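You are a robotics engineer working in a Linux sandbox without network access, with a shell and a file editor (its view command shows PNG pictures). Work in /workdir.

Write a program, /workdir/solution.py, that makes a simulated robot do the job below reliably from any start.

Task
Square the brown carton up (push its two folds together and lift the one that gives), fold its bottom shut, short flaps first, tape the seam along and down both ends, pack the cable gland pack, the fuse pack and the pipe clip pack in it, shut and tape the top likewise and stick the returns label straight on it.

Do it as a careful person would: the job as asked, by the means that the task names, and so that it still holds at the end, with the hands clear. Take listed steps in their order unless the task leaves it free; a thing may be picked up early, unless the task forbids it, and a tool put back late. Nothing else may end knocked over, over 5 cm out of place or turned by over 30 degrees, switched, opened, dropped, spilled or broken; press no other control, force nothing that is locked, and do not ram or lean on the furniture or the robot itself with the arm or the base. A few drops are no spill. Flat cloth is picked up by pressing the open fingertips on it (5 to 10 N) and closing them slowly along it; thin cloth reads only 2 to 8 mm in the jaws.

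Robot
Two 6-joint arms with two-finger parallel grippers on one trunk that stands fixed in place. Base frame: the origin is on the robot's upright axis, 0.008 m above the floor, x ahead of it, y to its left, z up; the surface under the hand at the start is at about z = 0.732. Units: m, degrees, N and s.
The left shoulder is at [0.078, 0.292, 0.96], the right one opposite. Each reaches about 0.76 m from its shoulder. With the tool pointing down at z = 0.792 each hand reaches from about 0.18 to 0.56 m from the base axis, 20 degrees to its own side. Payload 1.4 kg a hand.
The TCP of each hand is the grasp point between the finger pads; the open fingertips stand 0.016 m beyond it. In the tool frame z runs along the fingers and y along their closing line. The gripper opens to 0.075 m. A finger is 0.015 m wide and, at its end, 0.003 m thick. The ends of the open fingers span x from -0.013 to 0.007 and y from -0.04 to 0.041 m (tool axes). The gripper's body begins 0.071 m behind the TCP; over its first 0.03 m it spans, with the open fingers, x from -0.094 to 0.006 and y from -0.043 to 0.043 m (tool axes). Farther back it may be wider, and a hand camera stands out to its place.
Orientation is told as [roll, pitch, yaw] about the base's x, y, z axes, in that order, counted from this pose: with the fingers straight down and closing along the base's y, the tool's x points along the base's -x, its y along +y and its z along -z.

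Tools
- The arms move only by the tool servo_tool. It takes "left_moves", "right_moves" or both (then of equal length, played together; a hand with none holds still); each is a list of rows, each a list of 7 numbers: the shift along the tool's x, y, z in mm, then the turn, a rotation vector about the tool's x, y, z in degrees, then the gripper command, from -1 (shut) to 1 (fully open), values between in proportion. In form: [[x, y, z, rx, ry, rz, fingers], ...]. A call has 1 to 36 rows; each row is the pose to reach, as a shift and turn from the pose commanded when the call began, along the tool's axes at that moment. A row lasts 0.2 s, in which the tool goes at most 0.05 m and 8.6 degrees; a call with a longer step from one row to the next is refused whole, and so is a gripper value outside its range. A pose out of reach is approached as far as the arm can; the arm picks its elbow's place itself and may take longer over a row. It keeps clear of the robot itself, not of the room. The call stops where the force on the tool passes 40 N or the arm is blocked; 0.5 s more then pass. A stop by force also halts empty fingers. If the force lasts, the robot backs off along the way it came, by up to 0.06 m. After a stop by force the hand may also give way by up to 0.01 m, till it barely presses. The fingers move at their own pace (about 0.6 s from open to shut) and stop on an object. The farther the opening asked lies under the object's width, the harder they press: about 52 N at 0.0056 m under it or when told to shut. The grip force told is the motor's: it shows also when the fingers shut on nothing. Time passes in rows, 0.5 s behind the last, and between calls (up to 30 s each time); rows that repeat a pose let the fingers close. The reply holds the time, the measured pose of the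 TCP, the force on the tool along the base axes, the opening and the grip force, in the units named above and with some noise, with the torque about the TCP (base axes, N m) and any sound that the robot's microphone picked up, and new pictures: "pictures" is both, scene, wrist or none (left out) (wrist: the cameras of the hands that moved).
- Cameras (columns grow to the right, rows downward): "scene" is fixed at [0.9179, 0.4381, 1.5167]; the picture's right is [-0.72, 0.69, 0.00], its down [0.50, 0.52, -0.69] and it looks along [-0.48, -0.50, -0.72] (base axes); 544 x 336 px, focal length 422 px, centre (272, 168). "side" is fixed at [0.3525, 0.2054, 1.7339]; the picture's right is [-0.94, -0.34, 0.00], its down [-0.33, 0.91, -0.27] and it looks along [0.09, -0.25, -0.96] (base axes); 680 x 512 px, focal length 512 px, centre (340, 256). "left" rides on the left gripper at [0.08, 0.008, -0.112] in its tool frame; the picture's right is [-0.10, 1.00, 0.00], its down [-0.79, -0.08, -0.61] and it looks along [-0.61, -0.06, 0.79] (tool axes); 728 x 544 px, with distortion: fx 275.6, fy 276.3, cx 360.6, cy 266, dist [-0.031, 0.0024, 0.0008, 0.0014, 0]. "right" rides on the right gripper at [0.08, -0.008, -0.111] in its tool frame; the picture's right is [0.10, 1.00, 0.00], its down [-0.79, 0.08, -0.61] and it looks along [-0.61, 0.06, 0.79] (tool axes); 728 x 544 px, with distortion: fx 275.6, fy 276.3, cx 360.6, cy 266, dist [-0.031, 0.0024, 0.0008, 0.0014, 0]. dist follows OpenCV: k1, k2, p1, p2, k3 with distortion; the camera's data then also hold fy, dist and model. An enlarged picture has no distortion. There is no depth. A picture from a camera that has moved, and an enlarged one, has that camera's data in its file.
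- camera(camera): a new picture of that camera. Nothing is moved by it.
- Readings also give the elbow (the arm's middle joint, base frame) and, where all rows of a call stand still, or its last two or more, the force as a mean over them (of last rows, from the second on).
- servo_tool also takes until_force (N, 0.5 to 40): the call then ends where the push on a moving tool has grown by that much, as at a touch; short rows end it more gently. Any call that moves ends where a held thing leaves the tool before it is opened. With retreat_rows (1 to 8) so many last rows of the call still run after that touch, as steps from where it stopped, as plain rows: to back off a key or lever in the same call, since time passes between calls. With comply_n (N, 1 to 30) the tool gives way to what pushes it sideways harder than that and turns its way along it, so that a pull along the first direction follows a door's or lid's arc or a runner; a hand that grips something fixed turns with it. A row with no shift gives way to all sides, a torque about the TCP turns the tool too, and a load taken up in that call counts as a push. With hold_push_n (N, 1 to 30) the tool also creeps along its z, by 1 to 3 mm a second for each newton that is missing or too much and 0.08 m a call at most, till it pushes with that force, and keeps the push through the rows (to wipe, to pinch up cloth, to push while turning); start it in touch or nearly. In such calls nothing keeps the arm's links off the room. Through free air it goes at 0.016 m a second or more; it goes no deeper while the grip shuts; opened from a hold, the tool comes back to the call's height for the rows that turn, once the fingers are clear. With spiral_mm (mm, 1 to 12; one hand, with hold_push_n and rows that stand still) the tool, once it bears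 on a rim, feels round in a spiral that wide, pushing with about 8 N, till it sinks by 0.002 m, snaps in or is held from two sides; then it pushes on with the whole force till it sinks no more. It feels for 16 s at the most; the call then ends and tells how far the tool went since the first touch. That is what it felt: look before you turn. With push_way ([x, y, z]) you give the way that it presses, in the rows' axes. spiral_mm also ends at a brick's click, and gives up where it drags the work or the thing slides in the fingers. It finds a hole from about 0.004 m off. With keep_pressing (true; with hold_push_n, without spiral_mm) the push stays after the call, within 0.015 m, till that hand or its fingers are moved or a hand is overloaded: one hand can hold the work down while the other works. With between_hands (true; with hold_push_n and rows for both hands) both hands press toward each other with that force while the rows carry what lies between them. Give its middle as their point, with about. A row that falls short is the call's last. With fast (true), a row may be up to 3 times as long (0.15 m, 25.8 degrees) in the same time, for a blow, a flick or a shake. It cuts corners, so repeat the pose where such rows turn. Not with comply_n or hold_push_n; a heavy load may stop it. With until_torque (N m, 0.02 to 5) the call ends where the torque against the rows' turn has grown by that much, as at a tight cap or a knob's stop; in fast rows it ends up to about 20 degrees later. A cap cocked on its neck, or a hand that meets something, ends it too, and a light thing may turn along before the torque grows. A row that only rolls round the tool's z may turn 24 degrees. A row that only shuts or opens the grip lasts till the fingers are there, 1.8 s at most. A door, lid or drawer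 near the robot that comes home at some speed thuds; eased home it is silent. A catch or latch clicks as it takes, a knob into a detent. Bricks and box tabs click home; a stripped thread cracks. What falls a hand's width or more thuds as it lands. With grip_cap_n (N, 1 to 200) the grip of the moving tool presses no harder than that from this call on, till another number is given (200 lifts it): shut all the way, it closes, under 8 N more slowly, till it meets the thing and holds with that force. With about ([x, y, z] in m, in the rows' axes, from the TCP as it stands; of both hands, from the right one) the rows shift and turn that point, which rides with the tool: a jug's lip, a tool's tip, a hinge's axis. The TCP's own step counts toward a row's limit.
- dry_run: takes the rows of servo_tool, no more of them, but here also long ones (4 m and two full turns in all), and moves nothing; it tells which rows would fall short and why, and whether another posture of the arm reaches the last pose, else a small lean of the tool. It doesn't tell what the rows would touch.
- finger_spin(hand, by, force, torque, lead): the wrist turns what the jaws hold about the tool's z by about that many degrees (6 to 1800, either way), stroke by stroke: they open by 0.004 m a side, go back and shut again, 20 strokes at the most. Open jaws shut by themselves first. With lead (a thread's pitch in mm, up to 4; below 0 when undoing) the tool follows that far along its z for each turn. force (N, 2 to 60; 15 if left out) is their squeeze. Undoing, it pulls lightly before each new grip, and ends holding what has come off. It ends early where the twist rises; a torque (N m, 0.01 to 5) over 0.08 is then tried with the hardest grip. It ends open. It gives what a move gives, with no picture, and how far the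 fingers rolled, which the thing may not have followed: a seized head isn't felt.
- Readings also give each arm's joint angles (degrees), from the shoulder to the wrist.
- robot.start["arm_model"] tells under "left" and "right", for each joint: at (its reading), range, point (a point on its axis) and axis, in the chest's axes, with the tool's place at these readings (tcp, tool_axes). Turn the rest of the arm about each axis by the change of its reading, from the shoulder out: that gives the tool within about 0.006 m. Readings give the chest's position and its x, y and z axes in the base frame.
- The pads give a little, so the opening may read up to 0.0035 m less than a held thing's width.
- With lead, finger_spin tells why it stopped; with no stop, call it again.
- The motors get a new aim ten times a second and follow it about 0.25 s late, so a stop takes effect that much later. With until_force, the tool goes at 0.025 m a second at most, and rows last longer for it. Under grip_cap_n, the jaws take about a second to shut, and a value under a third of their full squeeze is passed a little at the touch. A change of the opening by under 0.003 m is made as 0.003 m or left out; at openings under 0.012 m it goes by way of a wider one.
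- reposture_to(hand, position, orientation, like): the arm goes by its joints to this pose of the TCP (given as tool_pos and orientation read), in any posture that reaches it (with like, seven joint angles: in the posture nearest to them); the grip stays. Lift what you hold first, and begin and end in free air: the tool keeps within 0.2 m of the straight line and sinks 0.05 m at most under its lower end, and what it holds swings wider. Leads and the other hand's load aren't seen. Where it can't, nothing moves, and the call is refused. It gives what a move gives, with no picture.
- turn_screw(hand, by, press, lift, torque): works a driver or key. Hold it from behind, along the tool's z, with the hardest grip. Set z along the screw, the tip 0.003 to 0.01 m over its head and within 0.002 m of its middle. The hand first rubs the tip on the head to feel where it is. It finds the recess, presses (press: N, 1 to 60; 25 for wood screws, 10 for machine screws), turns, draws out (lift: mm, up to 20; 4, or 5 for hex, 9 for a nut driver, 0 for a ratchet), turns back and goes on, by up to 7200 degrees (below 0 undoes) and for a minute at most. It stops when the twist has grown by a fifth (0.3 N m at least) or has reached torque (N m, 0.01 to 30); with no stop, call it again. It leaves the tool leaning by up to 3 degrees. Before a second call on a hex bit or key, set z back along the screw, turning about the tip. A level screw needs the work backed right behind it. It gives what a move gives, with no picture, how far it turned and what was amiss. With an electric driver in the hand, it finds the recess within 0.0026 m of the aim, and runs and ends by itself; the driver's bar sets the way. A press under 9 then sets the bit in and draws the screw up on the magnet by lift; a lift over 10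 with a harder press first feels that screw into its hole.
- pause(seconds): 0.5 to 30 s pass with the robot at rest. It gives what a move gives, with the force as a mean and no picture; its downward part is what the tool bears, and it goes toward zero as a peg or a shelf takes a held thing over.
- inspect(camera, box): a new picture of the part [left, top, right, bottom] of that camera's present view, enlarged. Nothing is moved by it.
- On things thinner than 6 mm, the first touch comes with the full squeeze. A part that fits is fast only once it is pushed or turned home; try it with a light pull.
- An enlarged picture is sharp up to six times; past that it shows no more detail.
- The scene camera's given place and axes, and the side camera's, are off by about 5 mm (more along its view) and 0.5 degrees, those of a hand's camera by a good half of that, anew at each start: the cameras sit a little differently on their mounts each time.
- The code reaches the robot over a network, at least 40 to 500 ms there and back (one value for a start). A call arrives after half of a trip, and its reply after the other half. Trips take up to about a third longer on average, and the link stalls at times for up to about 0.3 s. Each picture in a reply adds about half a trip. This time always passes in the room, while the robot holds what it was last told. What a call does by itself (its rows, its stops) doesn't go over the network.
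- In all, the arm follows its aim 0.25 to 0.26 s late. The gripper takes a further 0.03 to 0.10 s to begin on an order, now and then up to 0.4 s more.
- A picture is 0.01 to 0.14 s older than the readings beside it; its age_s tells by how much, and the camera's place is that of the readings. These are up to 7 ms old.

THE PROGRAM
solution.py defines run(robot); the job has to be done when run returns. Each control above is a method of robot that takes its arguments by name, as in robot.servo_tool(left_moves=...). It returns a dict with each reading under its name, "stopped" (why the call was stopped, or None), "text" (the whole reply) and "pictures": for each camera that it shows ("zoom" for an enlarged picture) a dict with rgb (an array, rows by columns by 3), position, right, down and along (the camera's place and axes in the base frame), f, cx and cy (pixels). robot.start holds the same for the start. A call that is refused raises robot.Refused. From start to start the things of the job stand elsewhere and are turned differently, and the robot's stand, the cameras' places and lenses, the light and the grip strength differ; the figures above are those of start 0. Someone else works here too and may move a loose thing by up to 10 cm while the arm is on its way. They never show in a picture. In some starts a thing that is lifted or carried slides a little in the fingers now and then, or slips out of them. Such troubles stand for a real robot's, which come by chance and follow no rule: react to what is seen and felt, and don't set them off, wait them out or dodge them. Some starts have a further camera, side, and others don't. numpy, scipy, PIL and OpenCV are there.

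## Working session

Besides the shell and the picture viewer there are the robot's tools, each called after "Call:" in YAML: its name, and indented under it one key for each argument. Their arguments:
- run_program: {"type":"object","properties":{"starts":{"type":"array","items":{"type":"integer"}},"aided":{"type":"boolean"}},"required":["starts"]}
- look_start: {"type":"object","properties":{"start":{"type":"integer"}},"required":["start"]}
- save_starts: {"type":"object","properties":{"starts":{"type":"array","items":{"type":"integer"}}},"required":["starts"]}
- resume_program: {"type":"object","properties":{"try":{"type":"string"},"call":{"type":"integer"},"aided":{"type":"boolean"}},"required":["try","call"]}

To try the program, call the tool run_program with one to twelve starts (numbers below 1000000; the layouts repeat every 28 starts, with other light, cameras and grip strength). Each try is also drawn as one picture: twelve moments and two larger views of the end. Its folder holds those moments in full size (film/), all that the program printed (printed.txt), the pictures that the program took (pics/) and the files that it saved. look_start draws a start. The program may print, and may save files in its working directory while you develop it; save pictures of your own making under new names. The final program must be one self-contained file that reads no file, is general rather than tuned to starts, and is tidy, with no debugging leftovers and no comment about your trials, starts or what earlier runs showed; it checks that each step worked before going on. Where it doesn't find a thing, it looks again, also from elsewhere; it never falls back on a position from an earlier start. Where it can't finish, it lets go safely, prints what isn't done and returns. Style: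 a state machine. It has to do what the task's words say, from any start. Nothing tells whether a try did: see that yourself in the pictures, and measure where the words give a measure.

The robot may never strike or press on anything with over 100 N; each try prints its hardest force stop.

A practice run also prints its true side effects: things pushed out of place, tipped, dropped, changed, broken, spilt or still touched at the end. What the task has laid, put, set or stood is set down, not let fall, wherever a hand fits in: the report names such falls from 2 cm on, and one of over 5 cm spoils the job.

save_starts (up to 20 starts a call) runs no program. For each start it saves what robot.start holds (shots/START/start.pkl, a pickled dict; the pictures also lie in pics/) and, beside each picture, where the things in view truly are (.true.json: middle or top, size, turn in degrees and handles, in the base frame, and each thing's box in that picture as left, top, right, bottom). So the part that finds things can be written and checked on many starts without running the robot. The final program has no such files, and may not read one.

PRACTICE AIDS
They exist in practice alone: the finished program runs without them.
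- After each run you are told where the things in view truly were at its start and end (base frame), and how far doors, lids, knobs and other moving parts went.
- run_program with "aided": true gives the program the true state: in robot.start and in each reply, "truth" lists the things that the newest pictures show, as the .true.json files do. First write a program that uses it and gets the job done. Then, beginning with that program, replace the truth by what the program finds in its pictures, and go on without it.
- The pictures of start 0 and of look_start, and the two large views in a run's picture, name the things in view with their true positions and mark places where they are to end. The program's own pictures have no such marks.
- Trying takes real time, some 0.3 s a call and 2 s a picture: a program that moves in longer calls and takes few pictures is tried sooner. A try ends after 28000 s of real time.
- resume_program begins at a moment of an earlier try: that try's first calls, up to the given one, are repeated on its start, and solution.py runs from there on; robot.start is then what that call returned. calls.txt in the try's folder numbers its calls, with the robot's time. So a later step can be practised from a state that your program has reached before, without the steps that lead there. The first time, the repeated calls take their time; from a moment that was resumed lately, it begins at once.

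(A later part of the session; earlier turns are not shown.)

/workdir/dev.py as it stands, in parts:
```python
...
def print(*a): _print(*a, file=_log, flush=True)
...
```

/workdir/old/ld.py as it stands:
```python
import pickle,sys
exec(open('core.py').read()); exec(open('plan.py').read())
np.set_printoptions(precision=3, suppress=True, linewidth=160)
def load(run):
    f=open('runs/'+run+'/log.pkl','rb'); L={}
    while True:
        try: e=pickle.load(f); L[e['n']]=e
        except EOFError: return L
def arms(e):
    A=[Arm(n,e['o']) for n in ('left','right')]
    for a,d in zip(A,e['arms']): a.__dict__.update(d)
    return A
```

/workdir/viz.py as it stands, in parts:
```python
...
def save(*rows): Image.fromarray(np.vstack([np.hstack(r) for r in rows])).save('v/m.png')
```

```bash
cd /workdir && cat core.py
```

```text
import re
from collections import namedtuple
from contextlib import suppress
from copy import copy

import cv2
import numpy as np
from scipy.optimize import least_squares
from scipy.spatial.distance import cdist
from scipy.spatial.transform import Rotation

X, Y, Z = np.eye(3)
DOWN = np.diag([-1.0, 1.0, -1.0])


class Setback(Exception):
    """A step did not come out as it should."""


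# ---------------------------------------------------------------- geometry

def unit(v):
    v = np.asarray(v, float)
    return v / np.linalg.norm(v)


def cross(a, b):
    a, b = np.asarray(a, float), np.asarray(b, float)
    return a[..., [1, 2, 0]] * b[..., [2, 0, 1]] - a[..., [2, 0, 1]] * b[..., [1, 2, 0]]


def sin(deg):
    return np.sin(np.radians(deg))


def cos(deg):
    return np.cos(np.radians(deg))


def wrap(deg, period=360):
    return (deg + period / 2) % period - period / 2


def heading(v):
    return np.degrees(np.arctan2(v[1], v[0]))


def rot(axis, deg):
    x, y, z = unit(axis)
    K = np.array([[0, -z, y], [z, 0, -x], [-y, x, 0]])
    return np.eye(3) + sin(deg) * K + (1 - cos(deg)) * K @ K


def rotvec(R):
    return Rotation.from_matrix(R).as_rotvec(degrees=True)


def rpy(roll, pitch, yaw):
    return rot(Z, yaw) @ rot(Y, pitch) @ rot(X, roll) @ DOWN


def aim(z, x=None, y=None):
    """Axes whose z is given and whose x (or y) lies as near as it can to the one given."""
    z = unit(z)
    x = unit(cross(cross(z, x) if y is None else y, z))
    return np.column_stack([x, cross(z, x), z])


def pose(p=(0, 0, 0), R=None):
    T = np.eye(4)
    T[:3, 3] = p
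    if R is not None:
        T[:3, :3] = R
    return T


def inv(T):
    return pose(-T[:3, :3].T @ T[:3, 3], T[:3, :3].T)


def app(T, p):
    return np.asarray(p, float) @ T[:3, :3].T + T[:3, 3]


def shifted(T, d):
    return pose(T[:3, 3] + d, T[:3, :3])


def turned(T, point, axis, deg):
    R = rot(axis, deg)
    return pose(point - R @ point, R) @ T


def apart(A, B):
    """Distance and angle between two poses."""
    c = (np.trace(A[:3, :3].T @ B[:3, :3]) - 1) / 2
    return np.linalg.norm(A[:3, 3] - B[:3, 3]), np.degrees(np.arccos(np.clip(c, -1, 1)))


def blend(A, B, t):
    w = rotvec(A[:3, :3].T @ B[:3, :3])
    R = A[:3, :3] @ Rotation.from_rotvec(w * t, degrees=True).as_matrix()
    return pose(A[:3, 3] * (1 - t) + B[:3, 3] * t, R)


# ---------------------------------------------------------------- the arms

JOINT_LOW = np.array([-148, -88, 2, -88, 2, -118.0])
JOINT_HIGH = np.array([173, 118, 175, 88, 178, 118.0])
STIFFNESS = np.array([80, 80, 80, 10, 10, 10.0])        # N m per radian
DEAD_BAND = np.array([0.1, 0.6, 0.5, 0.6, 0.4, 0.3])    # degrees by which friction holds a joint back
MOST_TRIM = np.array([2, 2, 2, 7, 7, 7])
UPPER_ARM, FOREARM, WRIST_LINK, ELBOW_OFFSET = 0.264, 0.2522, 0.074, np.radians(13.76)
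WRIST = np.array([-0.0441, 0, -0.1664])                 # in tool axes
TIP = np.array([0, 0, 0.016])
OPEN = 0.075


def dot(a, b):
    return (a * b).sum(-1)


def ik(sign, T):
    """Joint angles of the left (+1) or right (-1) arm for tool poses, and the reach left over."""
    x, z = T[..., :3, 0], T[..., :3, 2]
    W = T[..., :3, 3] + T[..., :3, :3] @ WRIST - [0.06, 0.3 * sign, 0.96]
    az = np.arctan2(W[..., 1], W[..., 0])
    out = np.multiply.outer(np.cos(az), X) + np.multiply.outer(np.sin(az), Y)
    phi = np.arctan2(dot(z, out), z[..., 2]) % (2 * np.pi)
    r = dot(W, out) - 0.02 - WRIST_LINK * np.sin(phi)
    h = W[..., 2] - WRIST_LINK * np.cos(phi)
    span = np.hypot(r, h)
    bend = np.arccos(np.clip((span ** 2 - UPPER_ARM ** 2 - FOREARM ** 2) / (2 * UPPER_ARM * FOREARM), -1, 1))
    q2 = np.arctan2(r, h) - np.arctan2(FOREARM * np.sin(bend), UPPER_ARM + FOREARM * np.cos(bend))
    q3 = bend + ELBOW_OFFSET
    q5 = np.pi / 2 + sign * np.arcsin(np.clip(cross(out, z)[..., 2], -1, 1))
    a5 = -np.cos(phi)[..., None] * out + np.multiply.outer(np.sin(phi), Z)
    q6 = sign * np.arctan2(dot(cross(a5, x), z), -dot(a5, x))
    return np.degrees(np.stack([-sign * az, q2, q3, phi - q2 - q3, q5, q6], -1)), UPPER_ARM + FOREARM - span


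def fk(sign, q):
    """Tool poses for joint angles, with a point on and the direction of each joint's axis."""
    q = np.moveaxis(np.radians(q), -1, 0)[..., None]
    out = np.cos(q[0]) * X - sign * np.sin(q[0]) * Y
    side = cross(Z, out)

    def lean(a):
        return np.sin(a) * out + np.cos(a) * Z

    base = np.array([0.06, 0.3 * sign, 0.96]) + 0 * out
    shoulder = base + 0.02 * out
    elbow = shoulder + UPPER_ARM * lean(q[1])
    cuff = elbow + FOREARM * lean(q[1] + q[2] - ELBOW_OFFSET)
    phi = q[1] + q[2] + q[3]
    wrist = cuff + WRIST_LINK * lean(phi)
    a5 = lean(phi - np.pi / 2)
    z = np.sin(q[4]) * lean(phi) - sign * np.cos(q[4]) * side
    x = sign * np.sin(q[5]) * cross(z, a5) - np.cos(q[5]) * a5
    T = np.zeros(x.shape[:-1] + (4, 4))
    T[..., :3, :] = np.stack([x, cross(z, x), z, wrist - WRIST[0] * x - WRIST[2] * z], -1)
    T[..., 3, 3] = 1
    return (T, np.stack([base, shoulder, elbow, cuff, wrist, wrist], -2),
            np.stack([0 * out - sign * Z, side, side, side, sign * a5, -sign * z], -2))


def leeway(sign, T):
    """How far poses are inside the arm's limits, in degrees or millimetres of reach."""
    q, slack = ik(sign, T)
    return np.minimum(np.minimum(q - JOINT_LOW, JOINT_HIGH - q).min(-1), slack * 1000)


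# Balls (x, y, z, radius; millimetres, tool axes) that enclose one finger and the rest of the hand.
FINGER_BALLS = np.array([(1, 1, 12, 5), (-3, 2, 0, 8), (-3, 4, -16, 9), (-18, 4, -18, 9), (-6, 10, -34, 12),
                         (-30, 10, -36, 12), (-8, 13, -55, 14), (-33, 13, -55, 14), (-58, 13, -55, 14),
                         (-83, 13, -60, 14)]) / 1000
HAND_BALLS = np.array([(x, y, -75, 18) for x in (-9, -44, -79) for y in (-30, 0, 30)]
                      + [(-44, 0, z, 34) for z in (-105, -135, -165, -190)]
                      + [(x, 0, -122, 10) for x in (0, 20, 40, 60)] + [(87, 0, -122, 17), (-83, 0, -100, 20)]) / 1000


class Block:
    """An oriented box that the arms keep clear of."""

    def __init__(self, T, size, middle=(0, 0, 0)):
        self.T, self.half = T @ pose(middle), np.asarray(size, float) / 2

    def distance(self, points):
        d = np.abs((points - self.T[:3, 3]) @ self.T[:3, :3]) - self.half
        return np.linalg.norm(np.maximum(d, 0), axis=-1) + np.minimum(d.max(-1), 0)


class Balls:
    """Balls (x, y, z, radius) that an arm keeps clear of."""

    def __init__(self, balls):
        self.balls = balls

    def distance(self, points):
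        d = cdist(points.reshape(-1, 3), self.balls[:, :3]) - self.balls[:, 3]
        return d.min(1).reshape(points.shape[:-1])


TRUNK = [Block(pose((0.0, 0, 0.8)), (0.22, 0.8, 0.16)), Block(pose((-0.03, 0, 1.3)), (0.08, 0.08, 1.0)),
         Block(pose((0.06, 0.3, 0.9)), (0.08, 0.08, 0.16)), Block(pose((0.06, -0.3, 0.9)), (0.08, 0.08, 0.16))]


class Way:
    """A waypoint: where the tool is to be, the force it is to exert there and its opening."""

    def __init__(self, T, force=(0, 0, 0), gap=None):
        self.T, self.force, self.gap = T, np.asarray(force, float), gap


class Arm:
    """One soft arm. Its joints and its foot lie a little off what is told of them, and commands lead
    the wanted pose by what load and friction take away."""

    def __init__(self, name, reply):
        self.name, self.sign = name, 1 if name == 'left' else -1
        self.offset, self.shift = np.zeros(6), np.zeros(3)
        self.read(reply)
        self.order = self.gap
        self.carry()
        self.halted()

    def read(self, reply):
        self.told = pose(reply[self.name + '_tool_pos'], rpy(*reply[self.name + '_orientation']))
        self.T = self.truly(self.told)
        self.q = ik(self.sign, self.T)[0]
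        self.gap = reply[self.name + '_finger_gap']

    def truly(self, told):
        return shifted(fk(self.sign, ik(self.sign, told)[0] + self.offset)[0], self.shift)

    def as_told(self, T):
        return fk(self.sign, ik(self.sign, shifted(T, -self.shift))[0] - self.offset)[0]

    def calibrate(self, offset, shift):
        goal, self.offset, self.shift = self.as_told(self.goal), offset, shift
        self.T, self.goal = self.truly(self.told), self.truly(goal)
        self.q = ik(self.sign, self.T)[0]

    def halted(self):
        self.command, self.goal = self.told, self.T
        self.force, self.lead, self.trim = np.zeros(3), np.zeros(6), np.zeros(6)

    def carry(self, weight=0.0, middle=TIP, contact=TIP, balls=()):
        """Tells the arm what it holds: its weight, middle, working point and shape, in tool axes."""
        self.weight, self.middle, self.contact, self.load = weight, middle, contact, np.reshape(balls, (-1, 4))

    def balls(self, q, gap=None):
        """The balls that enclose the arm and its load at these joint angles."""
        finger = FINGER_BALLS + [0, (self.gap if gap is None else gap) / 2, 0, 0]
        local = np.vstack([finger, finger * [1, -1, 1, 1], HAND_BALLS, self.load])
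        T, joints, axes = fk(self.sign, q)
        hand = np.swapaxes(T[..., :3, :3] @ local[:, :3].T, -1, -2) + T[..., None, :3, 3]
        elbow, cuff, wrist = joints[..., 2, :], joints[..., 3, :], joints[..., 4, :]
        crook = elbow + 0.24 * cross(cuff - elbow, axes[..., 2, :])
        links = [wrist + d * self.sign * axes[..., 4, :] for d in (0.035, 0.065)]
        links += [cuff + t * (crook - cuff) for t in np.linspace(0, 1, 6)] + [elbow]
        middles = np.concatenate([hand, np.stack(links, -2)], -2)
        radii = np.concatenate([local[:, 3], [0.046, 0.046, 0.046, 0.048, 0.052, 0.06, 0.068, 0.068, 0.06]])
        return np.concatenate([middles, np.broadcast_to(radii[:, None], middles.shape[:-1] + (1,))], -1)

    def clearance(self, q, obstacles, gap=None):
        balls = self.balls(q, gap)
        return np.min([(o.distance(balls[..., :3]) - balls[..., 3]).min(-1) for o in obstacles], 0)

    def route(self, T, obstacles, gap, margin=0.025):
        """Poses that lead the arm to T past the obstacles when joined in joint space, or None."""
        ends = np.array([ik(self.sign, self.goal)[0], ik(self.sign, T)[0]])
        room = np.minimum(self.clearance(ends, obstacles, gap) - 0.003, margin)

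        def free(a, b):
            q = np.linspace(a, b, int(np.abs(b - a).max() / 2.5) + 2)
            need = np.minimum((room + 0.0006 * np.abs(q[:, None] - ends).max(-1)).min(1), margin)
            return (self.clearance(q, obstacles, gap) >= need).all()

        if free(*ends):
            return [T]
        rng = np.random.default_rng(0)
        trees, weight = ([[ends[0]]], [[ends[1]]]), np.array([1, 1, 0.8, 0.5, 0.4, 0.2])
        for i in range(1500):
            spread = (8 + i / 15) / np.sqrt(weight)
            q = np.clip(rng.normal(ends[0] + rng.random() * (ends[1] - ends[0]), spread), JOINT_LOW + 8, JOINT_HIGH - 8)
            if q[2] < 25 or np.abs(ik(self.sign, fk(self.sign, q)[0])[0] - q).max() > 1 or not free(q, q):
                continue
            joined = []
            for tree in trees:
                near = sorted(tree, key=lambda path: np.linalg.norm((path[-1] - q) * weight))[:3]
                path = next((path for path in near if free(path[-1], q)), None)
                if path is not None:
                    tree.append(path + [q])
                    joined.append(path)
            if len(joined) == 2:
                path, at, poses = joined[0] + [q] + joined[1][::-1], 0, []
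                while at < len(path) - 1:
                    at = next(k for k in range(len(path) - 1, at, -1) if k == at + 1 or free(path[at], path[k]))
                    poses.append(fk(self.sign, path[at])[0])
                return poses
        return None

    def levers(self, q, point):
        """Motion of a point of the tool per radian of each joint."""
        T, points, axes = fk(self.sign, q)
        return cross(axes, app(T, point) - points)

    def step(self, T, force):
        """Moves the goal on to T and returns the command that brings the tool there."""
        q = ik(self.sign, T)[0]
        change = q - ik(self.sign, self.goal)[0]
        self.lead = np.clip(self.lead + change / 0.4, -1, 1)
        self.trim = self.trim * np.exp(-np.abs(change).max() / 25)
        self.goal, self.force = T, force
        torque = self.levers(q, self.contact) @ force + self.levers(q, self.middle) @ (self.weight * Z)
        return self.as_told(fk(self.sign, q + np.degrees(torque / STIFFNESS) + self.lead * DEAD_BAND + self.trim)[0])

    def error(self):
        """Where the contact point is, less where it is meant to be."""
        return app(self.T, self.contact) - app(self.goal, self.contact)

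    def correct(self, blocked=()):
        """Works the remaining error into the next command, except along blocked directions."""
        goal = shifted(self.goal, sum((d * (d @ self.error()) for d in blocked), np.zeros(3)))
        miss = ik(self.sign, goal)[0] - self.q
        off = np.abs(miss) > 0.12
        self.trim = np.clip(self.trim + 0.8 * miss * off, -MOST_TRIM, MOST_TRIM)
        self.lead = np.where(off & (miss * self.lead < 0), 0.5 * np.sign(miss), self.lead)

    def resistance(self, direction):
        """The force that the contact point meets along a direction, reckoned from how far it lags."""
        levers = self.levers(self.q, self.contact)
        give = levers.T / STIFFNESS @ levers @ direction
        return self.force @ direction - give @ self.error() / (give @ give)

    def push(self):
        """The force that the contact point exerts, reckoned from how far the joints are bent."""
        torque = STIFFNESS * np.radians(ik(self.sign, self.command)[0] - ik(self.sign, self.told)[0])
        torque -= self.levers(self.q, self.middle) @ (self.weight * Z)
        trust = 1 / (STIFFNESS * (DEAD_BAND + 0.1))
        return np.linalg.lstsq(self.levers(self.q, self.contact) * trust[:, None], torque * trust, rcond=None)[0]


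class Body:
    """Both arms."""

    def __init__(self, robot):
        self.robot, self.heard = robot, ''
        self.left, self.right = self.arms = Arm('left', robot.start), Arm('right', robot.start)

    def take(self, reply):
        for arm in self.arms:
            arm.read(reply)
        self.heard = ' '.join(re.findall('heard: (.*)', reply['text']))
        return reply

    def move(self, left=None, right=None, speed=0.2, rest=0, by_joints=False, **options):
        """Leads the arms through waypoints together. Returns False if a stop cut that short."""
        ways = {}
        for arm, way in ((self.left, left), (self.right, right)):
            if way is not None:
                ways[arm] = [w if isinstance(w, Way) else Way(w) for w in (way if isinstance(way, list) else [way])]
        rows = []
        for i in range(max(map(len, ways.values()))):
            legs = {arm: (Way(arm.goal, arm.force, arm.order), way[min(i, len(way) - 1)]) for arm, way in ways.items()}
            count = max(self.rows_for(arm, a.T, b.T, speed, by_joints) for arm, (a, b) in legs.items())
            for t in np.arange(1, count + 1) / count:
                rows.append({})
                for arm, (a, b) in legs.items():
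                    if by_joints:
                        T = fk(arm.sign, (1 - t) * ik(arm.sign, a.T)[0] + t * ik(arm.sign, b.T)[0])[0]
                    else:
                        T = blend(a.T, b.T, t)
                    arm.order = a.gap if b.gap is None else b.gap if by_joints else (1 - t) * a.gap + t * b.gap
                    rows[-1][arm] = arm.step(T, (1 - t) * a.force + t * b.force), arm.order
        return self.play(rows + rows[-1:] * rest, options)

    @staticmethod
    def rows_for(arm, A, B, speed, by_joints):
        length, angle = apart(A, B)
        if by_joints:
            angle = max(angle, np.abs(ik(arm.sign, A)[0] - ik(arm.sign, B)[0]).max())
        return max(1, int(np.ceil(max(length / (0.2 * speed), angle / min(8.3, 3 + 25 * speed)))))

    def play(self, rows, options):
        """Sends rows of commands. A stop makes both arms slack, so one that only holds still is told its command
        again. Something that slides out of a hand which carries nothing is no reason to stop."""
        moving, through = list(rows[0]), True
        while rows:
            batch, last = [], {arm: arm.command for arm in rows[0]}
            for row in rows:
                parts = max(self.rows_for(arm, last[arm], T, 0.24, False) for arm, (T, _) in row.items())
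                batch += [{arm: (blend(last[arm], T, (k + 1) / parts), gap) for arm, (T, gap) in row.items()}
                          for k in range(parts)]
                last = {arm: T for arm, (T, _) in row.items()}
            moves = {}
            for arm in last:
                steps = [(inv(arm.command) @ row[arm][0], row[arm][1]) for row in batch[:36]]
                moves[arm.name + '_moves'] = [
                    [*(1000 * D[:3, 3]).tolist(), *rotvec(D[:3, :3]).tolist(), min(1.0, float(2 * gap / OPEN - 1))]
                    for D, gap in steps]
                arm.command = batch[:36][-1][arm][0]
            reply = self.take(self.robot.servo_tool(**moves, **options))
            stop, rows = reply['stopped'], batch[36:]
            if stop:
                still = {arm: (arm.command, arm.order) for arm in self.arms if arm not in moving and through}
                for arm in self.arms:
                    arm.command = arm.told
                if 'left the tool' in stop and not any(arm.weight and arm.name + ' hand' in stop for arm in self.arms):
                    rows = [{**still, **row} for row in batch[int(re.search(r'\d+|$', stop).group() or 36):] or batch[-1:]]
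                else:
                    rows, through = [still] * bool(still), False
            elif 'would meet' in reply['text']:
                self.relax(moving)
                rows, through = [], False
        for arm in moving * (not through):
            arm.halted()
        return through

    def go(self, arm, way, **options):
        return self.move(**{arm.name: way}, **options)

    def other(self, arm):
        return self.right if arm is self.left else self.left

    def travel(self, arm, T, obstacles, gap=None):
        """Takes an arm to T through free air."""
        other = self.other(arm)
        obstacles = obstacles + TRUNK + [Balls(other.balls(other.q))]
        poses = arm.route(T, obstacles, max(arm.gap, gap or 0))
        if poses is None:
            raise Setback('no free way for the %s arm' % arm.name)
        if not self.go(arm, [Way(P, gap=gap) for P in poses], by_joints=True):
            raise Setback('the %s arm met something on its way' % arm.name)

    def settle(self, *arms, within=0.002, blocked=(), tries=3):
        """Corrects the arms until their contact points are where they are meant to be. Returns whether they are."""
        for left in range(tries, -1, -1):
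            off = [arm for arm in arms if
                   np.linalg.norm(arm.error() - sum((d * (d @ arm.error()) for d in blocked), np.zeros(3))) > within]
            if not off or not left:
                return not off
            for arm in off:
                arm.correct(blocked)
            self.move(**{arm.name: Way(arm.goal, arm.force) for arm in off})

    def grip(self, arm, gap, cap=200):
        self.go(arm, Way(arm.goal, arm.force, gap), rest=7, grip_cap_n=cap)
        return arm.gap

    def wait(self, seconds):
        self.take(self.robot.pause(seconds=seconds))

    def relax(self, arms):
        """Commands arms to where they are, when it isn't known how much of a command they have taken."""
        for arm in arms:
            angles = Rotation.from_matrix(arm.told[:3, :3] @ DOWN).as_euler('xyz', degrees=True)
            with suppress(self.robot.Refused):
                self.robot.reposture_to(hand=arm.name, position=arm.told[:3, 3].tolist(), orientation=angles.tolist())
```

```bash
cd /workdir && ./lg 077_47 211 240 peFr | cut -c1-5000; grep -n "216\|217\|218" runs/077_start47/log.txt | head -5 | cut -c1-500; cat ld.py
```

```text
~ 213 hold ('1,0,5', '0,3,0', '556,-275,1010') ('559,-275,1008', 89) | 214 roll rp520,-242,859 -4,-1,-3 F0,0,0 w88 bb90 fb90 lb90 rb90 @434,-142,866 y-46 t90 | 215 rp524,-237,865 4,0,3 F0,0,0 | 216 rp512,-230,861 -2,1,-1 F-1,2,-2 @434,-141,866 | 217 rp511,-227,861 -3,4,-1 F-2,4,-2 | 218 rp508,-230,866 -6,1,-3 F-4,3,1 | 219 rp509,-230,874 -6,1,-3 F-5,3,3 | 220 rp509,-229,886 -5,2,2 F-5,3,3 | 221 rp510,-229,893 -4,2,1 F-5,4,3 | 222 rp510,-228,898 -4,3,-1 F-5,4,3 @433,-141,866 | 223 rp509,-228,905 -5,3,-2 F-5,3,3 @432,-141,866 | 224 rp514,-227,919 0,4,4 F-1,1,0 @434,-141,866 | 225 rp518,-230,925 2,3,0 F-1,0,1 | 226 rp516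,-231,930 1,1,-4 F-2,-1,2 | 227 rp511,-230,940 -1,-2,3 F0,0,1 | 228 rp507,-222,938 1,0,2 F1,0,-0 | 229 rp501,-217,934 0,0,0 F0,0,0 | 230 rp498,-215,928 -1,0,-1 F1,0,-4 | 231 rp497,-215,927 -2,1,-2 F1,0,-7 | 232 rp494,-213,927 3,-5,-2 F-2,0,-4 | 233 rp484,-203,927 0,-3,-2 F-2,0,-4 | 234 rp477,-194,927 1,-2,-2 F-2,0,-4 | 235 rp469,-185,927 0,0,-2 F-2,0,-5 rip | 236 rp461,-177,927 0,0,-2 F-1,0,-5 rip | 237 rp453,-169,927 -1,0,-2 F-1,0,-5 | 238 rp447,-163,927 1,-2,-2 F-2,0,-5 rip
6:  216 roll r 512,-230,861 e -2,1,-1 F -1,2,-2 g 22 # wall 88 bbf=90 fbf=90 lbf=90 rbf=90 @434,-141,866 y-46 t90 
7:  217 roll r 511,-227,861 e -3,4,-1 F -2,4,-2 g 22 # wall 88 bbf=90 fbf=90 lbf=90 rbf=90 @434,-141,866 y-46 t90 
8:  218 roll r 508,-230,866 e -6,1,-3 F -4,3,1 g 22 # wall 88 bbf=90 fbf=90 lbf=90 rbf=90 @434,-141,866 y-46 t90 
19:  229 roll r 501,-217,934 e 0,-0,0 F 0,-0,0 g 22 # wall 88 bbf=90 fbf=90 lbf=90 rbf=90 @434,-141,866 y-46 t90 
import mk,sys,glob
exec(compile(mk.source()+open('dev.py').read(),'solution.py','exec')); print=_print
def load(run,kind): return [(n,loads(b)) for k,n,b in mk.records(run) if k==kind]
def state(run,name,k=0): return [e for n,e in load(run,'state') if e['state']==name][k]
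def draw(v,*shapes,w=None):
    im=(v.rgb*(1-0.4*v.hidden[...,None]*[0,1,0])).clip(0,255).astype('u1')[...,::-1].copy()
    for pieces,c in zip(shapes,[(0,255,0),(0,0,255),(255,0,255)]*9):
        for p in v.project(v.outline(pieces,0.006)[0]): cv2.circle(im,(int(p[0]+.5),int(p[1]+.5)),1,c,-1)
    return im
def sheet(ims,cols,w):
    h=w*3//4; o=[]
    for i in ims:
        k=min(w/i.shape[1],h/i.shape[0]); i=cv2.resize(i,None,fx=k,fy=k,interpolation=cv2.INTER_AREA)[:h,:w]; c=np.zeros((h,w,3),'u1'); c[:i.shape[0],:i.shape[1]]=i; o.append(c)
    o+=[o[0]*0]*(-len(o)%cols); cv2.imwrite('v/m.png',np.vstack([np.hstack(o[i:i+cols]) for i in range(0,len(o),cols)]))
def true_pose(name,T):
    t=T[{'carton':'brown carton','tape gun':'blue tape gun'}.get(name,name)]; R=rot(Z,t['yaw'])
    p=np.array(t['centre'])+R@{'carton':[.075,0,0],'tape gun':[.038,.003,0],'leaflet':[0,-.0965,0]}.get(name,[0,0,0]); p[2]=T['fuse pack']['foot_top_z'][0]
    return pose(p,R)
def exact(T):
    ref={'':(0,0),' left wall':(-.035,0),' back wall':(.15,0),' right wall':(.185,0)}
    for e,s in (('top',1),('bottom',-1)): ref.update({' front %s flap'%e:(0,s*.088),' back %s flap'%e:(.15,s*.088),' left %s flap'%e:(-.035,s*.0845),' right %s flap'%e:(.185,s*.0845)})
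    a=np.array([(*v,0) for k,v in ref.items() if 'brown carton'+k in T])-[.075,0,0]; b=np.array([T['brown carton'+k]['centre'] for k in ref if 'brown carton'+k in T])
    r=least_squares(lambda x:(app(place(x,0),a)-b)[:,:2].ravel(),[*b.mean(0)[:2],T['brown carton']['yaw']]); return np.r_[r.x,T['brown carton']['centre'][2]-.002]
def fits(run,*ns,w=400,cols=4):
    V={n:e['view'] for n,e in [(n,loads(b)) for k,n,b in mk.records(run) if k=='view' and any(m-5<=n<=m for m in ns)]}
    sheet([draw(V[k],e['pieces']) for n,e in load(run,'fit') if n in ns for k in e['views']],cols,w)
def arms_at(run,m): return [loads(b)['arms'] for k,n,b in mk.records(run) if k in('move','view') and n==m][0]
```

```bash
cd /workdir && cat job0.py job9.py dev.py
```

```text
# ---------------------------------------------------------------- the job

LENS, AXIS, GAZE = np.array([0.08, 0, -0.112]), unit([-0.61, 0, 0.79]), unit([-0.36, 0, 0.93])
REST = np.array([0, -8, 98, 76, 90, 0.0])


class Looking:
    """Finding things, and the first two states of the job."""

    def __init__(self, robot):
        self.body = Body(robot)
        self.left, self.right = self.body.arms
        self.eyes = Eyes(self.body)
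        self.room, self.carton, self.work = Room(), None, None

    def lookouts(self, arm, point, distances, obstacles, steep=0.55, most=400):
        """Poses from which an arm's camera looks down at a point."""
        R = ATTITUDES[(ATTITUDES @ GAZE)[:, 2] < -steep]
        poses = np.concatenate([at(point, R, LENS + d * GAZE) for d in distances])
        poses = poses[ik(arm.sign, poses[:, 0])[0][:, 1] > -20]
        far = np.abs(ik(arm.sign, poses[:, 0])[0] - arm.q).mean(1)
        other = self.body.other(arm)
        return Options(arm, poses, [obstacles + [Balls(other.balls(other.q))]], arm.gap, far / most * 10, most, touch=False)

    def rest(self, arm, obstacles, swing=0):
        self.body.travel(arm, fk(arm.sign, REST + [swing, 0, 0, 0, 0, 0])[0], obstacles, 0)

    def survey(self):
        """Finds the flat carton and the leaflet roughly."""
        room, eyes = self.room, self.eyes
        air = [Block(pose((0.5, 0, room.z)), (2, 3, 0.24))]
        for swing in (10, -25):
            for arm in self.body.arms[::-1]:
                self.rest(arm, air, swing)
            views = {camera: eyes.view(camera) for camera in eyes.tones}
            for view in views.values():
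                view.balance()
            found = [thing.candidates(list(views.values()), room.z, thing.region) for thing in (room.flat, room.leaflet)]
            if all(some and some[0][0] > 0.2 for some in found):
                room.flat.T, room.leaflet.T = (place(some[0][1], room.z) for some in found)
                eyes.tones = {camera: view.balance(app(room.flat.T, cuboid((0.3, 0.18, 0)))) for camera, view in views.items()}
                return self.measure
        raise Setback('the carton is not to be seen')

    def measure(self):
        """Calibrates arms and cameras on the flat carton and finds everything else in the same pictures."""
        room, body, eyes = self.room, self.body, self.eyes
        middle = room.flat.T[:3, 3]
        air = [Block(pose((0.5, 0, room.z)), (2, 3, 0.19)),
               Block(room.leaflet.T @ SLANT, (0.48, 0.14, 0.36), (0, 0.04, 0.17))]
        shots = [Shot(camera, pose(), eyes.view(camera)) for camera in eyes.fixed]
        for arm in body.arms:
            options = self.lookouts(arm, middle, (0.28, 0.34, 0.41), air, most=4000)
            poses = options.poses[options.cost < options.cost.min() + 0.9, 0]
            q, chosen = ik(arm.sign, poses)[0], [0]
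            while len(chosen) < 9:
                chosen.append(cdist(q / q.std(0), q[chosen] / q.std(0)).min(1).argmax())
            while chosen:
                body.travel(arm, poses[chosen.pop(np.abs(q[chosen] - arm.q).max(1).argmin())], air, 0)
                shots.append(Shot(arm.name, arm.told, eyes.view(arm.name)))
            for swing in (15, -20):
                self.rest(arm, air, swing)
                shots.append(Shot(arm.name, arm.told, eyes.view(arm.name)))
        errors, mounts, x = calibrate(shots, room.flat.pieces, [*middle[:2], heading(room.flat.T[:, 0]), room.z])
        for arm in body.arms:
            arm.calibrate(*errors[arm.name])
        eyes.mounts = mounts
        views, room.z = [shot.view for shot in shots], x[3]

        def slots(T):
            points = np.array([[(x, y, 0.012) for x in np.linspace(-0.039, -0.031, 9)] for y in (-0.11, -0.08, 0.08, 0.11)])
            readings = [view.read('light', app(T, points)) for view in views]
            return np.mean(np.concatenate([np.ptp(light, axis=1)[seen.all(1)] for light, seen in readings]))

        room.flat.T = max((place(x + [0, 0, turn, 0], room.z) for turn in (0, 180)), key=slots)
        room.find_edge(views)
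        room.leaflet.find(views, room.z, 0.2)
        for thing in [room.gun, room.label] + room.packs:
            if not thing.find(views, room.z, 0.4):
                self.seek(thing, air)
        return self.arrange

    def seek(self, thing, obstacles):
        """Looks over a thing's part of the table from several places."""
        arm = self.right if thing is self.room.gun else self.left
        for x, y in ((0.5, 0.3), (0.35, 0.5), (0.65, 0.5), (0.7, 0.1), (0.3, 0.1)):
            point = np.array([x, y if arm is self.left else -0.2 - y, self.room.z])
            self.body.travel(arm, self.lookouts(arm, point, (0.33, 0.41, 0.5), obstacles).best().poses[0], obstacles, 0)
            if thing.find([self.eyes.view(arm.name)], self.room.z):
                return
        raise Setback('the %s is not to be seen' % thing.name)

    def glances(self, point, radius):
        """Views of a place from the fixed cameras and from the hands that face it and press on nothing."""
        views = self.eyes.close_ups(point, radius)
        for arm in self.body.arms:
            if unit(point - app(arm.T, LENS)) @ arm.T[:3, :3] @ AXIS > cos(55) and not arm.force.any():
                views.append(self.eyes.view(arm.name))
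        return views

    def sight(self, thing):
        """Looks where a thing is now. Returns whether it was seen at once and where it was before."""
        was, middle = thing.T, app(thing.T, thing.middle)
        views = self.glances(middle, 0.13 + thing.size.max() / 2)
        for view in views:
            if self.carton and apart(view.T, self.carton.B)[0] < apart(view.T, pose(middle))[0]:
                view.hidden |= view.mask(self.carton.pieces())
        if not thing.find(views, self.room.z):
            self.seek(thing, self.obstacles())
            return False
        distance, angle = apart(was, thing.T)
        return distance < 0.015 and angle < 10

    def obstacles(self, *without):
        return self.room.around(*without) + (self.carton.blocks() if self.carton else [self.room.flat.block()])

    def glimpse(self, loose=()):
        return self.carton.find(self.glances(self.carton.B[:3, 3], 0.27), loose)

    def locate(self, loose=()):
        """Looks where the opened carton is, how square, and how its loose flaps stand."""
        for arm in (None, *self.body.arms):
            if arm:
                middle, obstacles = self.carton.B[:3, 3], self.obstacles()
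                self.body.travel(arm, self.lookouts(arm, middle, (0.3, 0.36, 0.43), obstacles).best().poses[0], obstacles)
            if self.glimpse(loose):
                return self.carton.B
        raise Setback('the carton is not as it should be')

    def fetch(self, arm, thing, planner):
        """Lifts a thing as the planner says, and returns where that has it go. If it slides in the fingers it is taken anew."""
        body, load = self.body, thing.load
        for _ in range(7):
            taken, held, spot = planner()
            body.travel(arm, backed(thing.T @ taken), self.obstacles(), load.gap)
            if not self.sight(thing):
                continue
            T = thing.T @ taken
            body.go(arm, backed(T, 0.05), speed=0.1)
            body.settle(arm)
            body.go(arm, T, speed=0.06)
            if np.linalg.norm(arm.error()) < 0.012:
                body.settle(arm, tries=1)
                if abs(body.grip(arm, 0, load.force) - load.width) < 0.005:
                    thing.held = held
                    body.go(thing.burden(arm, held), shifted(T, 0.018 * Z), speed=0.08)
                    if self.feel(arm, thing) < 0.008:
                        return spot
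                    if thing.held is not None:
                        body.go(arm, shifted(arm.goal, (thing.T - arm.T @ inv(thing.held))[2, 3] * Z), speed=0.05)
            self.release(arm, thing)
            self.sight(thing)
        raise Setback('the %s cannot be taken' % thing.name)

    def put(self, arm, thing, spot):
        """Carries what an arm holds to a spot, sets it down and lets go of it."""
        body = self.body
        body.travel(arm, shifted(spot @ thing.held, 0.025 * Z), self.obstacles())
        if self.feel(arm, thing) == np.inf:
            raise Setback('the %s has slipped from the hand' % thing.name)
        body.go(arm, shifted(spot @ thing.held, 0.012 * Z), speed=0.1)
        body.settle(arm)
        body.go(arm, shifted(spot @ thing.held, -0.001 * Z), speed=0.04)
        self.release(arm, thing)
        thing.T = spot
        self.sight(thing)

    def bring(self, ways):
        """Takes the arms to their waypoints through free air, the left one first."""
        obstacles = self.obstacles()
        if self.left.clearance(ik(1, ways[self.left].T)[0], [Balls(self.right.balls(self.right.q))]) < 0.05:
            self.rest(self.right, obstacles, 10)
        for arm, way in ways.items():
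            self.body.travel(arm, way.T, obstacles, way.gap)

    def slide(self, arms, path, points, around):
        """Fingertips press on top of a thing, at points of it, and lead it along a path."""
        body = self.body
        plans = dict(zip(arms, plan_slide(arms, path, points, around)))
        self.bring({arm: Way(shifted(plan.poses[0], 0.03 * Z), gap=0) for arm, plan in plans.items()})
        body.move(**{arm.name: [plan.poses[0], Way(plan.poses[0], -6 * Z)] for arm, plan in plans.items()}, speed=0.05)
        body.move(**{arm.name: [Way(T, 4.5 * unit(T[:3, 3] - S[:3, 3]) - 6 * Z) for S, T in zip(plan.poses, plan.poses[1:])]
                     for arm, plan in plans.items()}, speed=0.06)
        ends = {arm.name: shifted(arm.goal, arm.error()) for arm in arms}
        body.move(**{name: [Way(T, -4 * Z), T, shifted(T, 0.04 * Z)] for name, T in ends.items()}, speed=0.1)

    def put_aside(self, pack, claimed):
        """Moves a pack to within easy reach and off the claimed points. One that lies too far to be taken is drawn nearer."""
        arm, room = self.left, self.room
        if not in_reach(arm, room, pack):
            path = plan_draw(room, pack, self.obstacles(pack)[1:])
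            self.slide([arm], path, [pack.size[2] * Z], room.around())
            pack.T = path[-1]
            self.body.travel(arm, self.lookouts(arm, pack.T[:3, 3], (0.25, 0.33), self.obstacles()).best().poses[0], self.obstacles())
            self.sight(pack)
        self.put(arm, pack, self.fetch(arm, pack, lambda: plan_aside(arm, room, pack, claimed)))

    def feel(self, arm, thing):
        """Looks how a thing lies in the hand. Returns how far it has slid, which is endless if it is gone."""
        was = thing.held
        arm.carry()
        thing.held = thing.find_hold(self.eyes.view(arm.name), arm.T) if arm.gap > 0.01 else None
        if thing.held is None:
            return np.inf
        thing.burden(arm, thing.held)
        distance, angle = apart(was, thing.held)
        return max(distance, angle / 1000)

    def release(self, arm, thing):
        arm.carry()
        thing.held = None
        self.body.go(arm, arm.goal)
        self.body.grip(arm, thing.load.gap)
        self.body.go(arm, backed(arm.goal), speed=0.1)


class Job(STEPS):
    """The state machine. Each state is a method that returns the next one."""

    def run(self, state):
        while state:
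            state = self.enter(state)

    def enter(self, state):
        return state()


def run(robot):
    job = Job(robot)
    job.run(job.survey)


# ================================================================ development harness (not part of the final program)
import pickle, io, time, traceback
np.set_printoptions(precision=3, suppress=True, linewidth=160)
_G = globals(); _print = print; _log = _pk = None
def print(*a): _print(*a, file=_log, flush=True)
def fmt(v, k=1): return ','.join(f'{x * k:.0f}' for x in v)
class D: n = 0; truth = {}; fresh = {}; job = None; o = None; pics = 0; t0 = time.time(); views = []
class Counted:
    def __init__(s, r): s.r = r; s.start = r.start; s.Refused = r.Refused
    def __getattr__(s, name):
        def call(**kw):
            D.n += 1
            return getattr(s.r, name)(**kw)
        return call
class Pk(pickle.Pickler):
    def persistent_id(s, o):
        if isinstance(o, Counted): return 'robot'
        if isinstance(o, type) and _G.get(o.__name__) is o: return o.__name__
def dumps(o):
    f = io.BytesIO(); Pk(f).dump(o); return f.getvalue()
def loads(b, robot=None):
    u = pickle.Unpickler(io.BytesIO(b)); u.persistent_load = lambda n: robot if n == 'robot' else _G[n]; return u.load()
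def _vget(v):
    d = dict(v.__dict__, colours={}); d['rgb'] = cv2.imencode('.jpg', (v.rgb / v.gains).clip(0, 255).round().astype('u1'), [1, 97, 7, 0x111111])[1]; d['hidden'] = cv2.imencode('.png', v.hidden)[1]; return d
def _vset(v, d):
    v.__dict__.update(d); v.rgb = cv2.imdecode(d['rgb'], 1).astype('f4') * v.gains; v.hidden = cv2.imdecode(d['hidden'], 0)
View.__getstate__, View.__setstate__ = _vget, _vset
def patch(cls):
    def deco(f):
        old = getattr(cls, f.__name__); setattr(cls, f.__name__, lambda s, *a, **k: f(old, s, *a, **k)); return _G.get(f.__name__)
    return deco
def record(kind, **k): pickle.dump((kind, D.n, dumps(dict(k, truth=D.truth, fresh=list(D.fresh)))), _pk); _pk.flush()
def carton_text():
    c = D.fresh.get('brown carton')
    d = {''.join(w[0] for w in n.split()[2:]): t['now'] for n, t in D.fresh.items() if 'now' in t}
    w = d.get('lw', d.get('rw', 180 - d.get('bw', 999)))
    return 'wall %.0f ' % w + ' '.join(f'{k}={v:.0f}' for k, v in sorted(d.items()) if k[-1] == 'f' and abs(v) > 1.5) + (' @%s y%.0f t%.0f' % (fmt(np.add(c['centre'], D.fresh.get('brown carton back wall', c)['centre']), 500), c['yaw'], c['tilt']) if c else '')
def arm_text(a): return f"{a.name[0]} {fmt(app(a.T, a.contact), 1000)} e {fmt(a.error(), 1000)} F {fmt(a.push())} g {a.gap * 1000:.0f}"
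def hooks():
    @patch(Body)
    def take(old, s, o):
        D.fresh = {t['name']: t for t in o.get('truth') or []}; D.truth.update(D.fresh); D.o = o
        if o.get('stopped'): print('!STOP', D.n, o['stopped'][:150])
        for k in o:
            if 'out of reach' in k: print('!SHORT', D.n, k[:5], str(o[k])[-90:])
        h = re.findall('heard: (.*)', o.get('text', ''))
        if h and h != ['rip']: print('!SOUND', D.n, h)
        return old(s, o) if 'left_tool_pos' in o else o
    @patch(Body)
    def play(old, s, rows, options):
        for arm in rows[0]:
            T = np.array([r[arm][0] for r in rows]); T = T[leeway(arm.sign, T).argmin()]
            if leeway(arm.sign, T) < 0.01: print('!reach', D.n + 1, arm.name, ik(arm.sign, T)[0].round(0))
        r = old(s, rows, options)
        who = [f for f in traceback.extract_stack() if f.name not in ('play', '<lambda>', 'move', 'go')][-1]
        print(' ', D.n, who.name, ' | '.join(arm_text(a) for a in rows[0]), '#', carton_text(), 'rip' * ('heard: rip' in D.o.get('text', '')))
        record('move', arms=s.arms); return r
    @patch(Eyes)
    def view(old, s, camera, box=None):
        v = old(s, camera, box); v.n = D.n; record('view', view=v, camera=camera, arms=s.body.arms); return v
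    @patch(Carton)
    def find(old, s, views, loose):
        r = old(s, views, loose); print('~', D.n, 'carton', r, len(views), 'share %.2f' % D.share, fmt(s.B[:3, 3], 1000), 'y%.1f c%.0f' % (heading(s.B[:, 0]), s.corner), fmt(s.upper), '#', carton_text()); record('fit', views=[v.n for v in views], pieces=carton_pieces(s.B, s.upper, s.lower, s.corner)); return r
    @patch(Thing)
    def find(old, s, views, *a):
        r = old(s, views, *a)
        if s.T is not None: record('fit', views=[v.n for v in views], pieces=[app(s.T, p) for p in s.pieces])
        if len(views) < 9: t = D.truth.get(s.name.replace('tape', 'blue tape').replace('carton', 'brown carton')); print('~', D.n, s.name, r, len(views), 'share %.2f' % D.share, r and (fmt(s.T[:2, 3], 1000), round(heading(s.T[:, 0]))), t and (fmt(t['centre'], 1000), t['yaw']))
        return r
    @patch(Thing)
    def find_hold(old, s, view, tool):
        r = old(s, view, tool); t = D.fresh.get(s.name.replace('tape', 'blue tape'))
        if r is not None: record('fit', views=[view.n], pieces=[app(tool @ inv(r), p) for p in s.pieces]); d = inv(s.held) @ r
        print('~', D.n, 'hold', r is not None and (fmt(d[:3, 3], 1000), fmt(rotvec(d[:3, :3])), fmt(app(tool @ inv(r), s.middle), 1000)), t and (fmt(t['centre'], 1000), t['tilt'])); return r
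    def fit2(*a, fit=fit):
        r = fit(*a); D.share = r[1]; return r
    _G['fit'] = fit2
    @patch(Job)
    def enter(old, s, state):
        record('state', job=s, state=state.__name__); print('=', D.n, state.__name__, '%.0fs' % (time.time() - D.t0), carton_text())
        if state.__name__ in UNTIL and D.n > (RESUME or {'n': 0})['n']:
            UNTIL.remove(state.__name__)
            if state.__name__ not in UNTIL: return None
        try: return old(s, state)
        except Setback as e:
            print('!SETBACK', D.n, e, [f.name + ':%d' % f.lineno for f in traceback.extract_tb(e.__traceback__) if f.name not in ('enter', '<lambda>')]); raise
def upgrade(room):
    things = lambda r: [r.flat, r.gun, r.label, r.leaflet] + r.packs
    for old, new in zip(things(room), things(Room())): old.__dict__ = {**new.__dict__, **{k: v for k, v in old.__dict__.items() if k in ('T', 'held')}}
    return room
def run(robot):
    global _log, _pk
    _log, _pk = open('log.txt', 'w'), open('log.pkl', 'wb'); hooks(); robot = Counted(robot)
    if RESUME:
        e = loads(RESUME['state'], robot); job, state, D.n, D.truth = e['job'], RESUME.get('as') or e['state'], RESUME['n'], e['truth']; upgrade(job.room)
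    else: job, state = Job(robot), 'survey'
    D.job = job; job.body.take(robot.start)
    try: job.run(getattr(job, state))
    except Setback: pass
    except Exception: print('!CRASH', traceback.format_exc())
    print('= end', D.n, '%.0fs' % (time.time() - D.t0), carton_text())
```

```bash
cd /workdir && ls runs/049_start22; cut -c1-260 runs/049_start22/log.txt | head -40; cat old/s6.py | head -60
```

```text
calls.txt
film
film.png
log.pkl
log.txt
pics
printed.txt
solution.py
127 4 122,-2,-3 e -2,-2,-1 F -4.0 -1.9 2.3
128 5 122,-4,2 e -2,-4,-2 F -4.9 -1.9 2.9 rip
129 5 122,-3,6 e -2,-3,-4 F -4.9 -1.7 2.5
130 5 122,-2,16 e -2,-2,-0 F -4.9 -1.0 1.7 rip
131 5 122,-1,22 e -2,-1,0 F -4.9 -0.9 1.5
132 5 122,1,27 e -2,1,-1 F -5.1 -1.6 2.2
133 5 122,-0,34 e -2,-0,-0 F -5.0 -1.4 1.9 rip
134 5 122,0,40 e -2,0,-0 F -5.0 -0.8 1.2
135  122,3,54 e -2,3,4 F -1.1 -1.2 1.4
136 corner 127,1,59 e 2,1,-1 F -0.4 -2.6 3.3
137 corner 125,-2,68 e 0,-2,0 F -0.3 -1.5 1.9
138 corner 121,2,74 e -1,2,2 F -0.1 -0.7 1.3
139 corner 116,-1,71 e 1,-1,-1 F 0.8 1.4 -1.5
140 corner 108,2,68 e -0,2,-0 F 0.3 0.4 -0.9
142      wall 87.4 bbf=90 fbf=89 lbf=90 rbf=90 ('319,-118,869', -70.0, 90)
143  104,-5,59 e -0,-5,-5 F 0.5 1.2 -6.8 rip
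144  103,-5,59 e 9,-5,-5 F -0.5 0.4 -5.6
145  99,-6,59 e 15,-6,-5 F -2.5 -1.6 -3.5
146  69,1,59 e -5,1,-5 F -1.0 -0.1 -5.7 rip
147  61,1,59 e -3,1,-5 F -1.1 -1.0 -4.7 rip
148  54,-0,59 e -0,-0,-5 F -0.6 -0.0 -6.2
149  46,0,59 e 2,0,-5 F -1.3 -1.3 -4.5
150  35,-1,59 e 1,-1,-5 F -1.4 -1.8 -4.0 rip
151      wall 87.4 bbf=90 fbf=90 lbf=90 rbf=90 ('319,-118,869', -70.0, 90)
class Taper:
    def __init__(s, b, B):
        s.b, s.B, s.R, s.t = b, B, b.right, -B[:3, 0]
    def W(s, x, z, pitch, f=(0, 0)):
        return Way(gun_at(app(s.B, [x, 0, z]), s.t, pitch) @ s.b.mem['H'], f[0] * s.B[:3, 0] + f[1] * Z)
    def say(s, tag):
        R, B = s.R, s.B; h = re.findall('heard: (.*)', s.b.o['text'])
        print(s.b.robot.n, tag, fmt(app(inv(B), app(R.T, R.contact)), 1000), 'e', fmt(B[:3, :3].T @ R.error(), 1000), 'F', *(B[:3, :3].T @ R.push()).round(1), *h)
        return h
    def step(s, x, z, pitch, f=(0, 0), blocked=(), tag='', speed=0.03):
        if blocked is not None: s.R.correct(blocked)
        assert s.b.go(s.R, s.W(x, z, pitch, f), speed=speed)
        return s.say(tag)
    def shot(s, x=0.1, r=0.08): s.b.zoom('scene', app(s.B, [x, 0, 0.03]), r); s.b.angles()
```

```bash
cd /workdir && python3 -c "
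from PIL import Image
a=Image.open('runs/077_start47/film/01_383s.png'); print(a.size)
w,h=a.size
b=Image.open('runs/077_start47/film/03_403s.png')
o=Image.new('RGB',(1400,800))
o.paste(a.crop((int(w*.5),int(h*.2),int(w*.85),int(h*.85))).resize((700,800),Image.LANCZOS),(0,0))
o.paste(b.crop((int(w*.45),int(h*.1),int(w*.8),int(h*.75))).resize((700,800),Image.LANCZOS),(700,0))
o.save('v/m.png')"; grep -n " 21[4-9]\| 22[0-9]" runs/077_start47/calls.txt | cut -c1-80 | head -20
```

```text
(640, 400)
103:103 214.8 s servo_tool
104:104 215.1 s inspect
105:105 215.6 s inspect
106:106 216.1 s camera
107:107 216.6 s camera
108:108 218.0 s servo_tool
109:109 219.8 s servo_tool
110:110 220.9 s servo_tool
111:111 223.5 s servo_tool
112:112 225.0 s servo_tool
113:113 228.3 s servo_tool
114:114 229.3 s servo_tool
```

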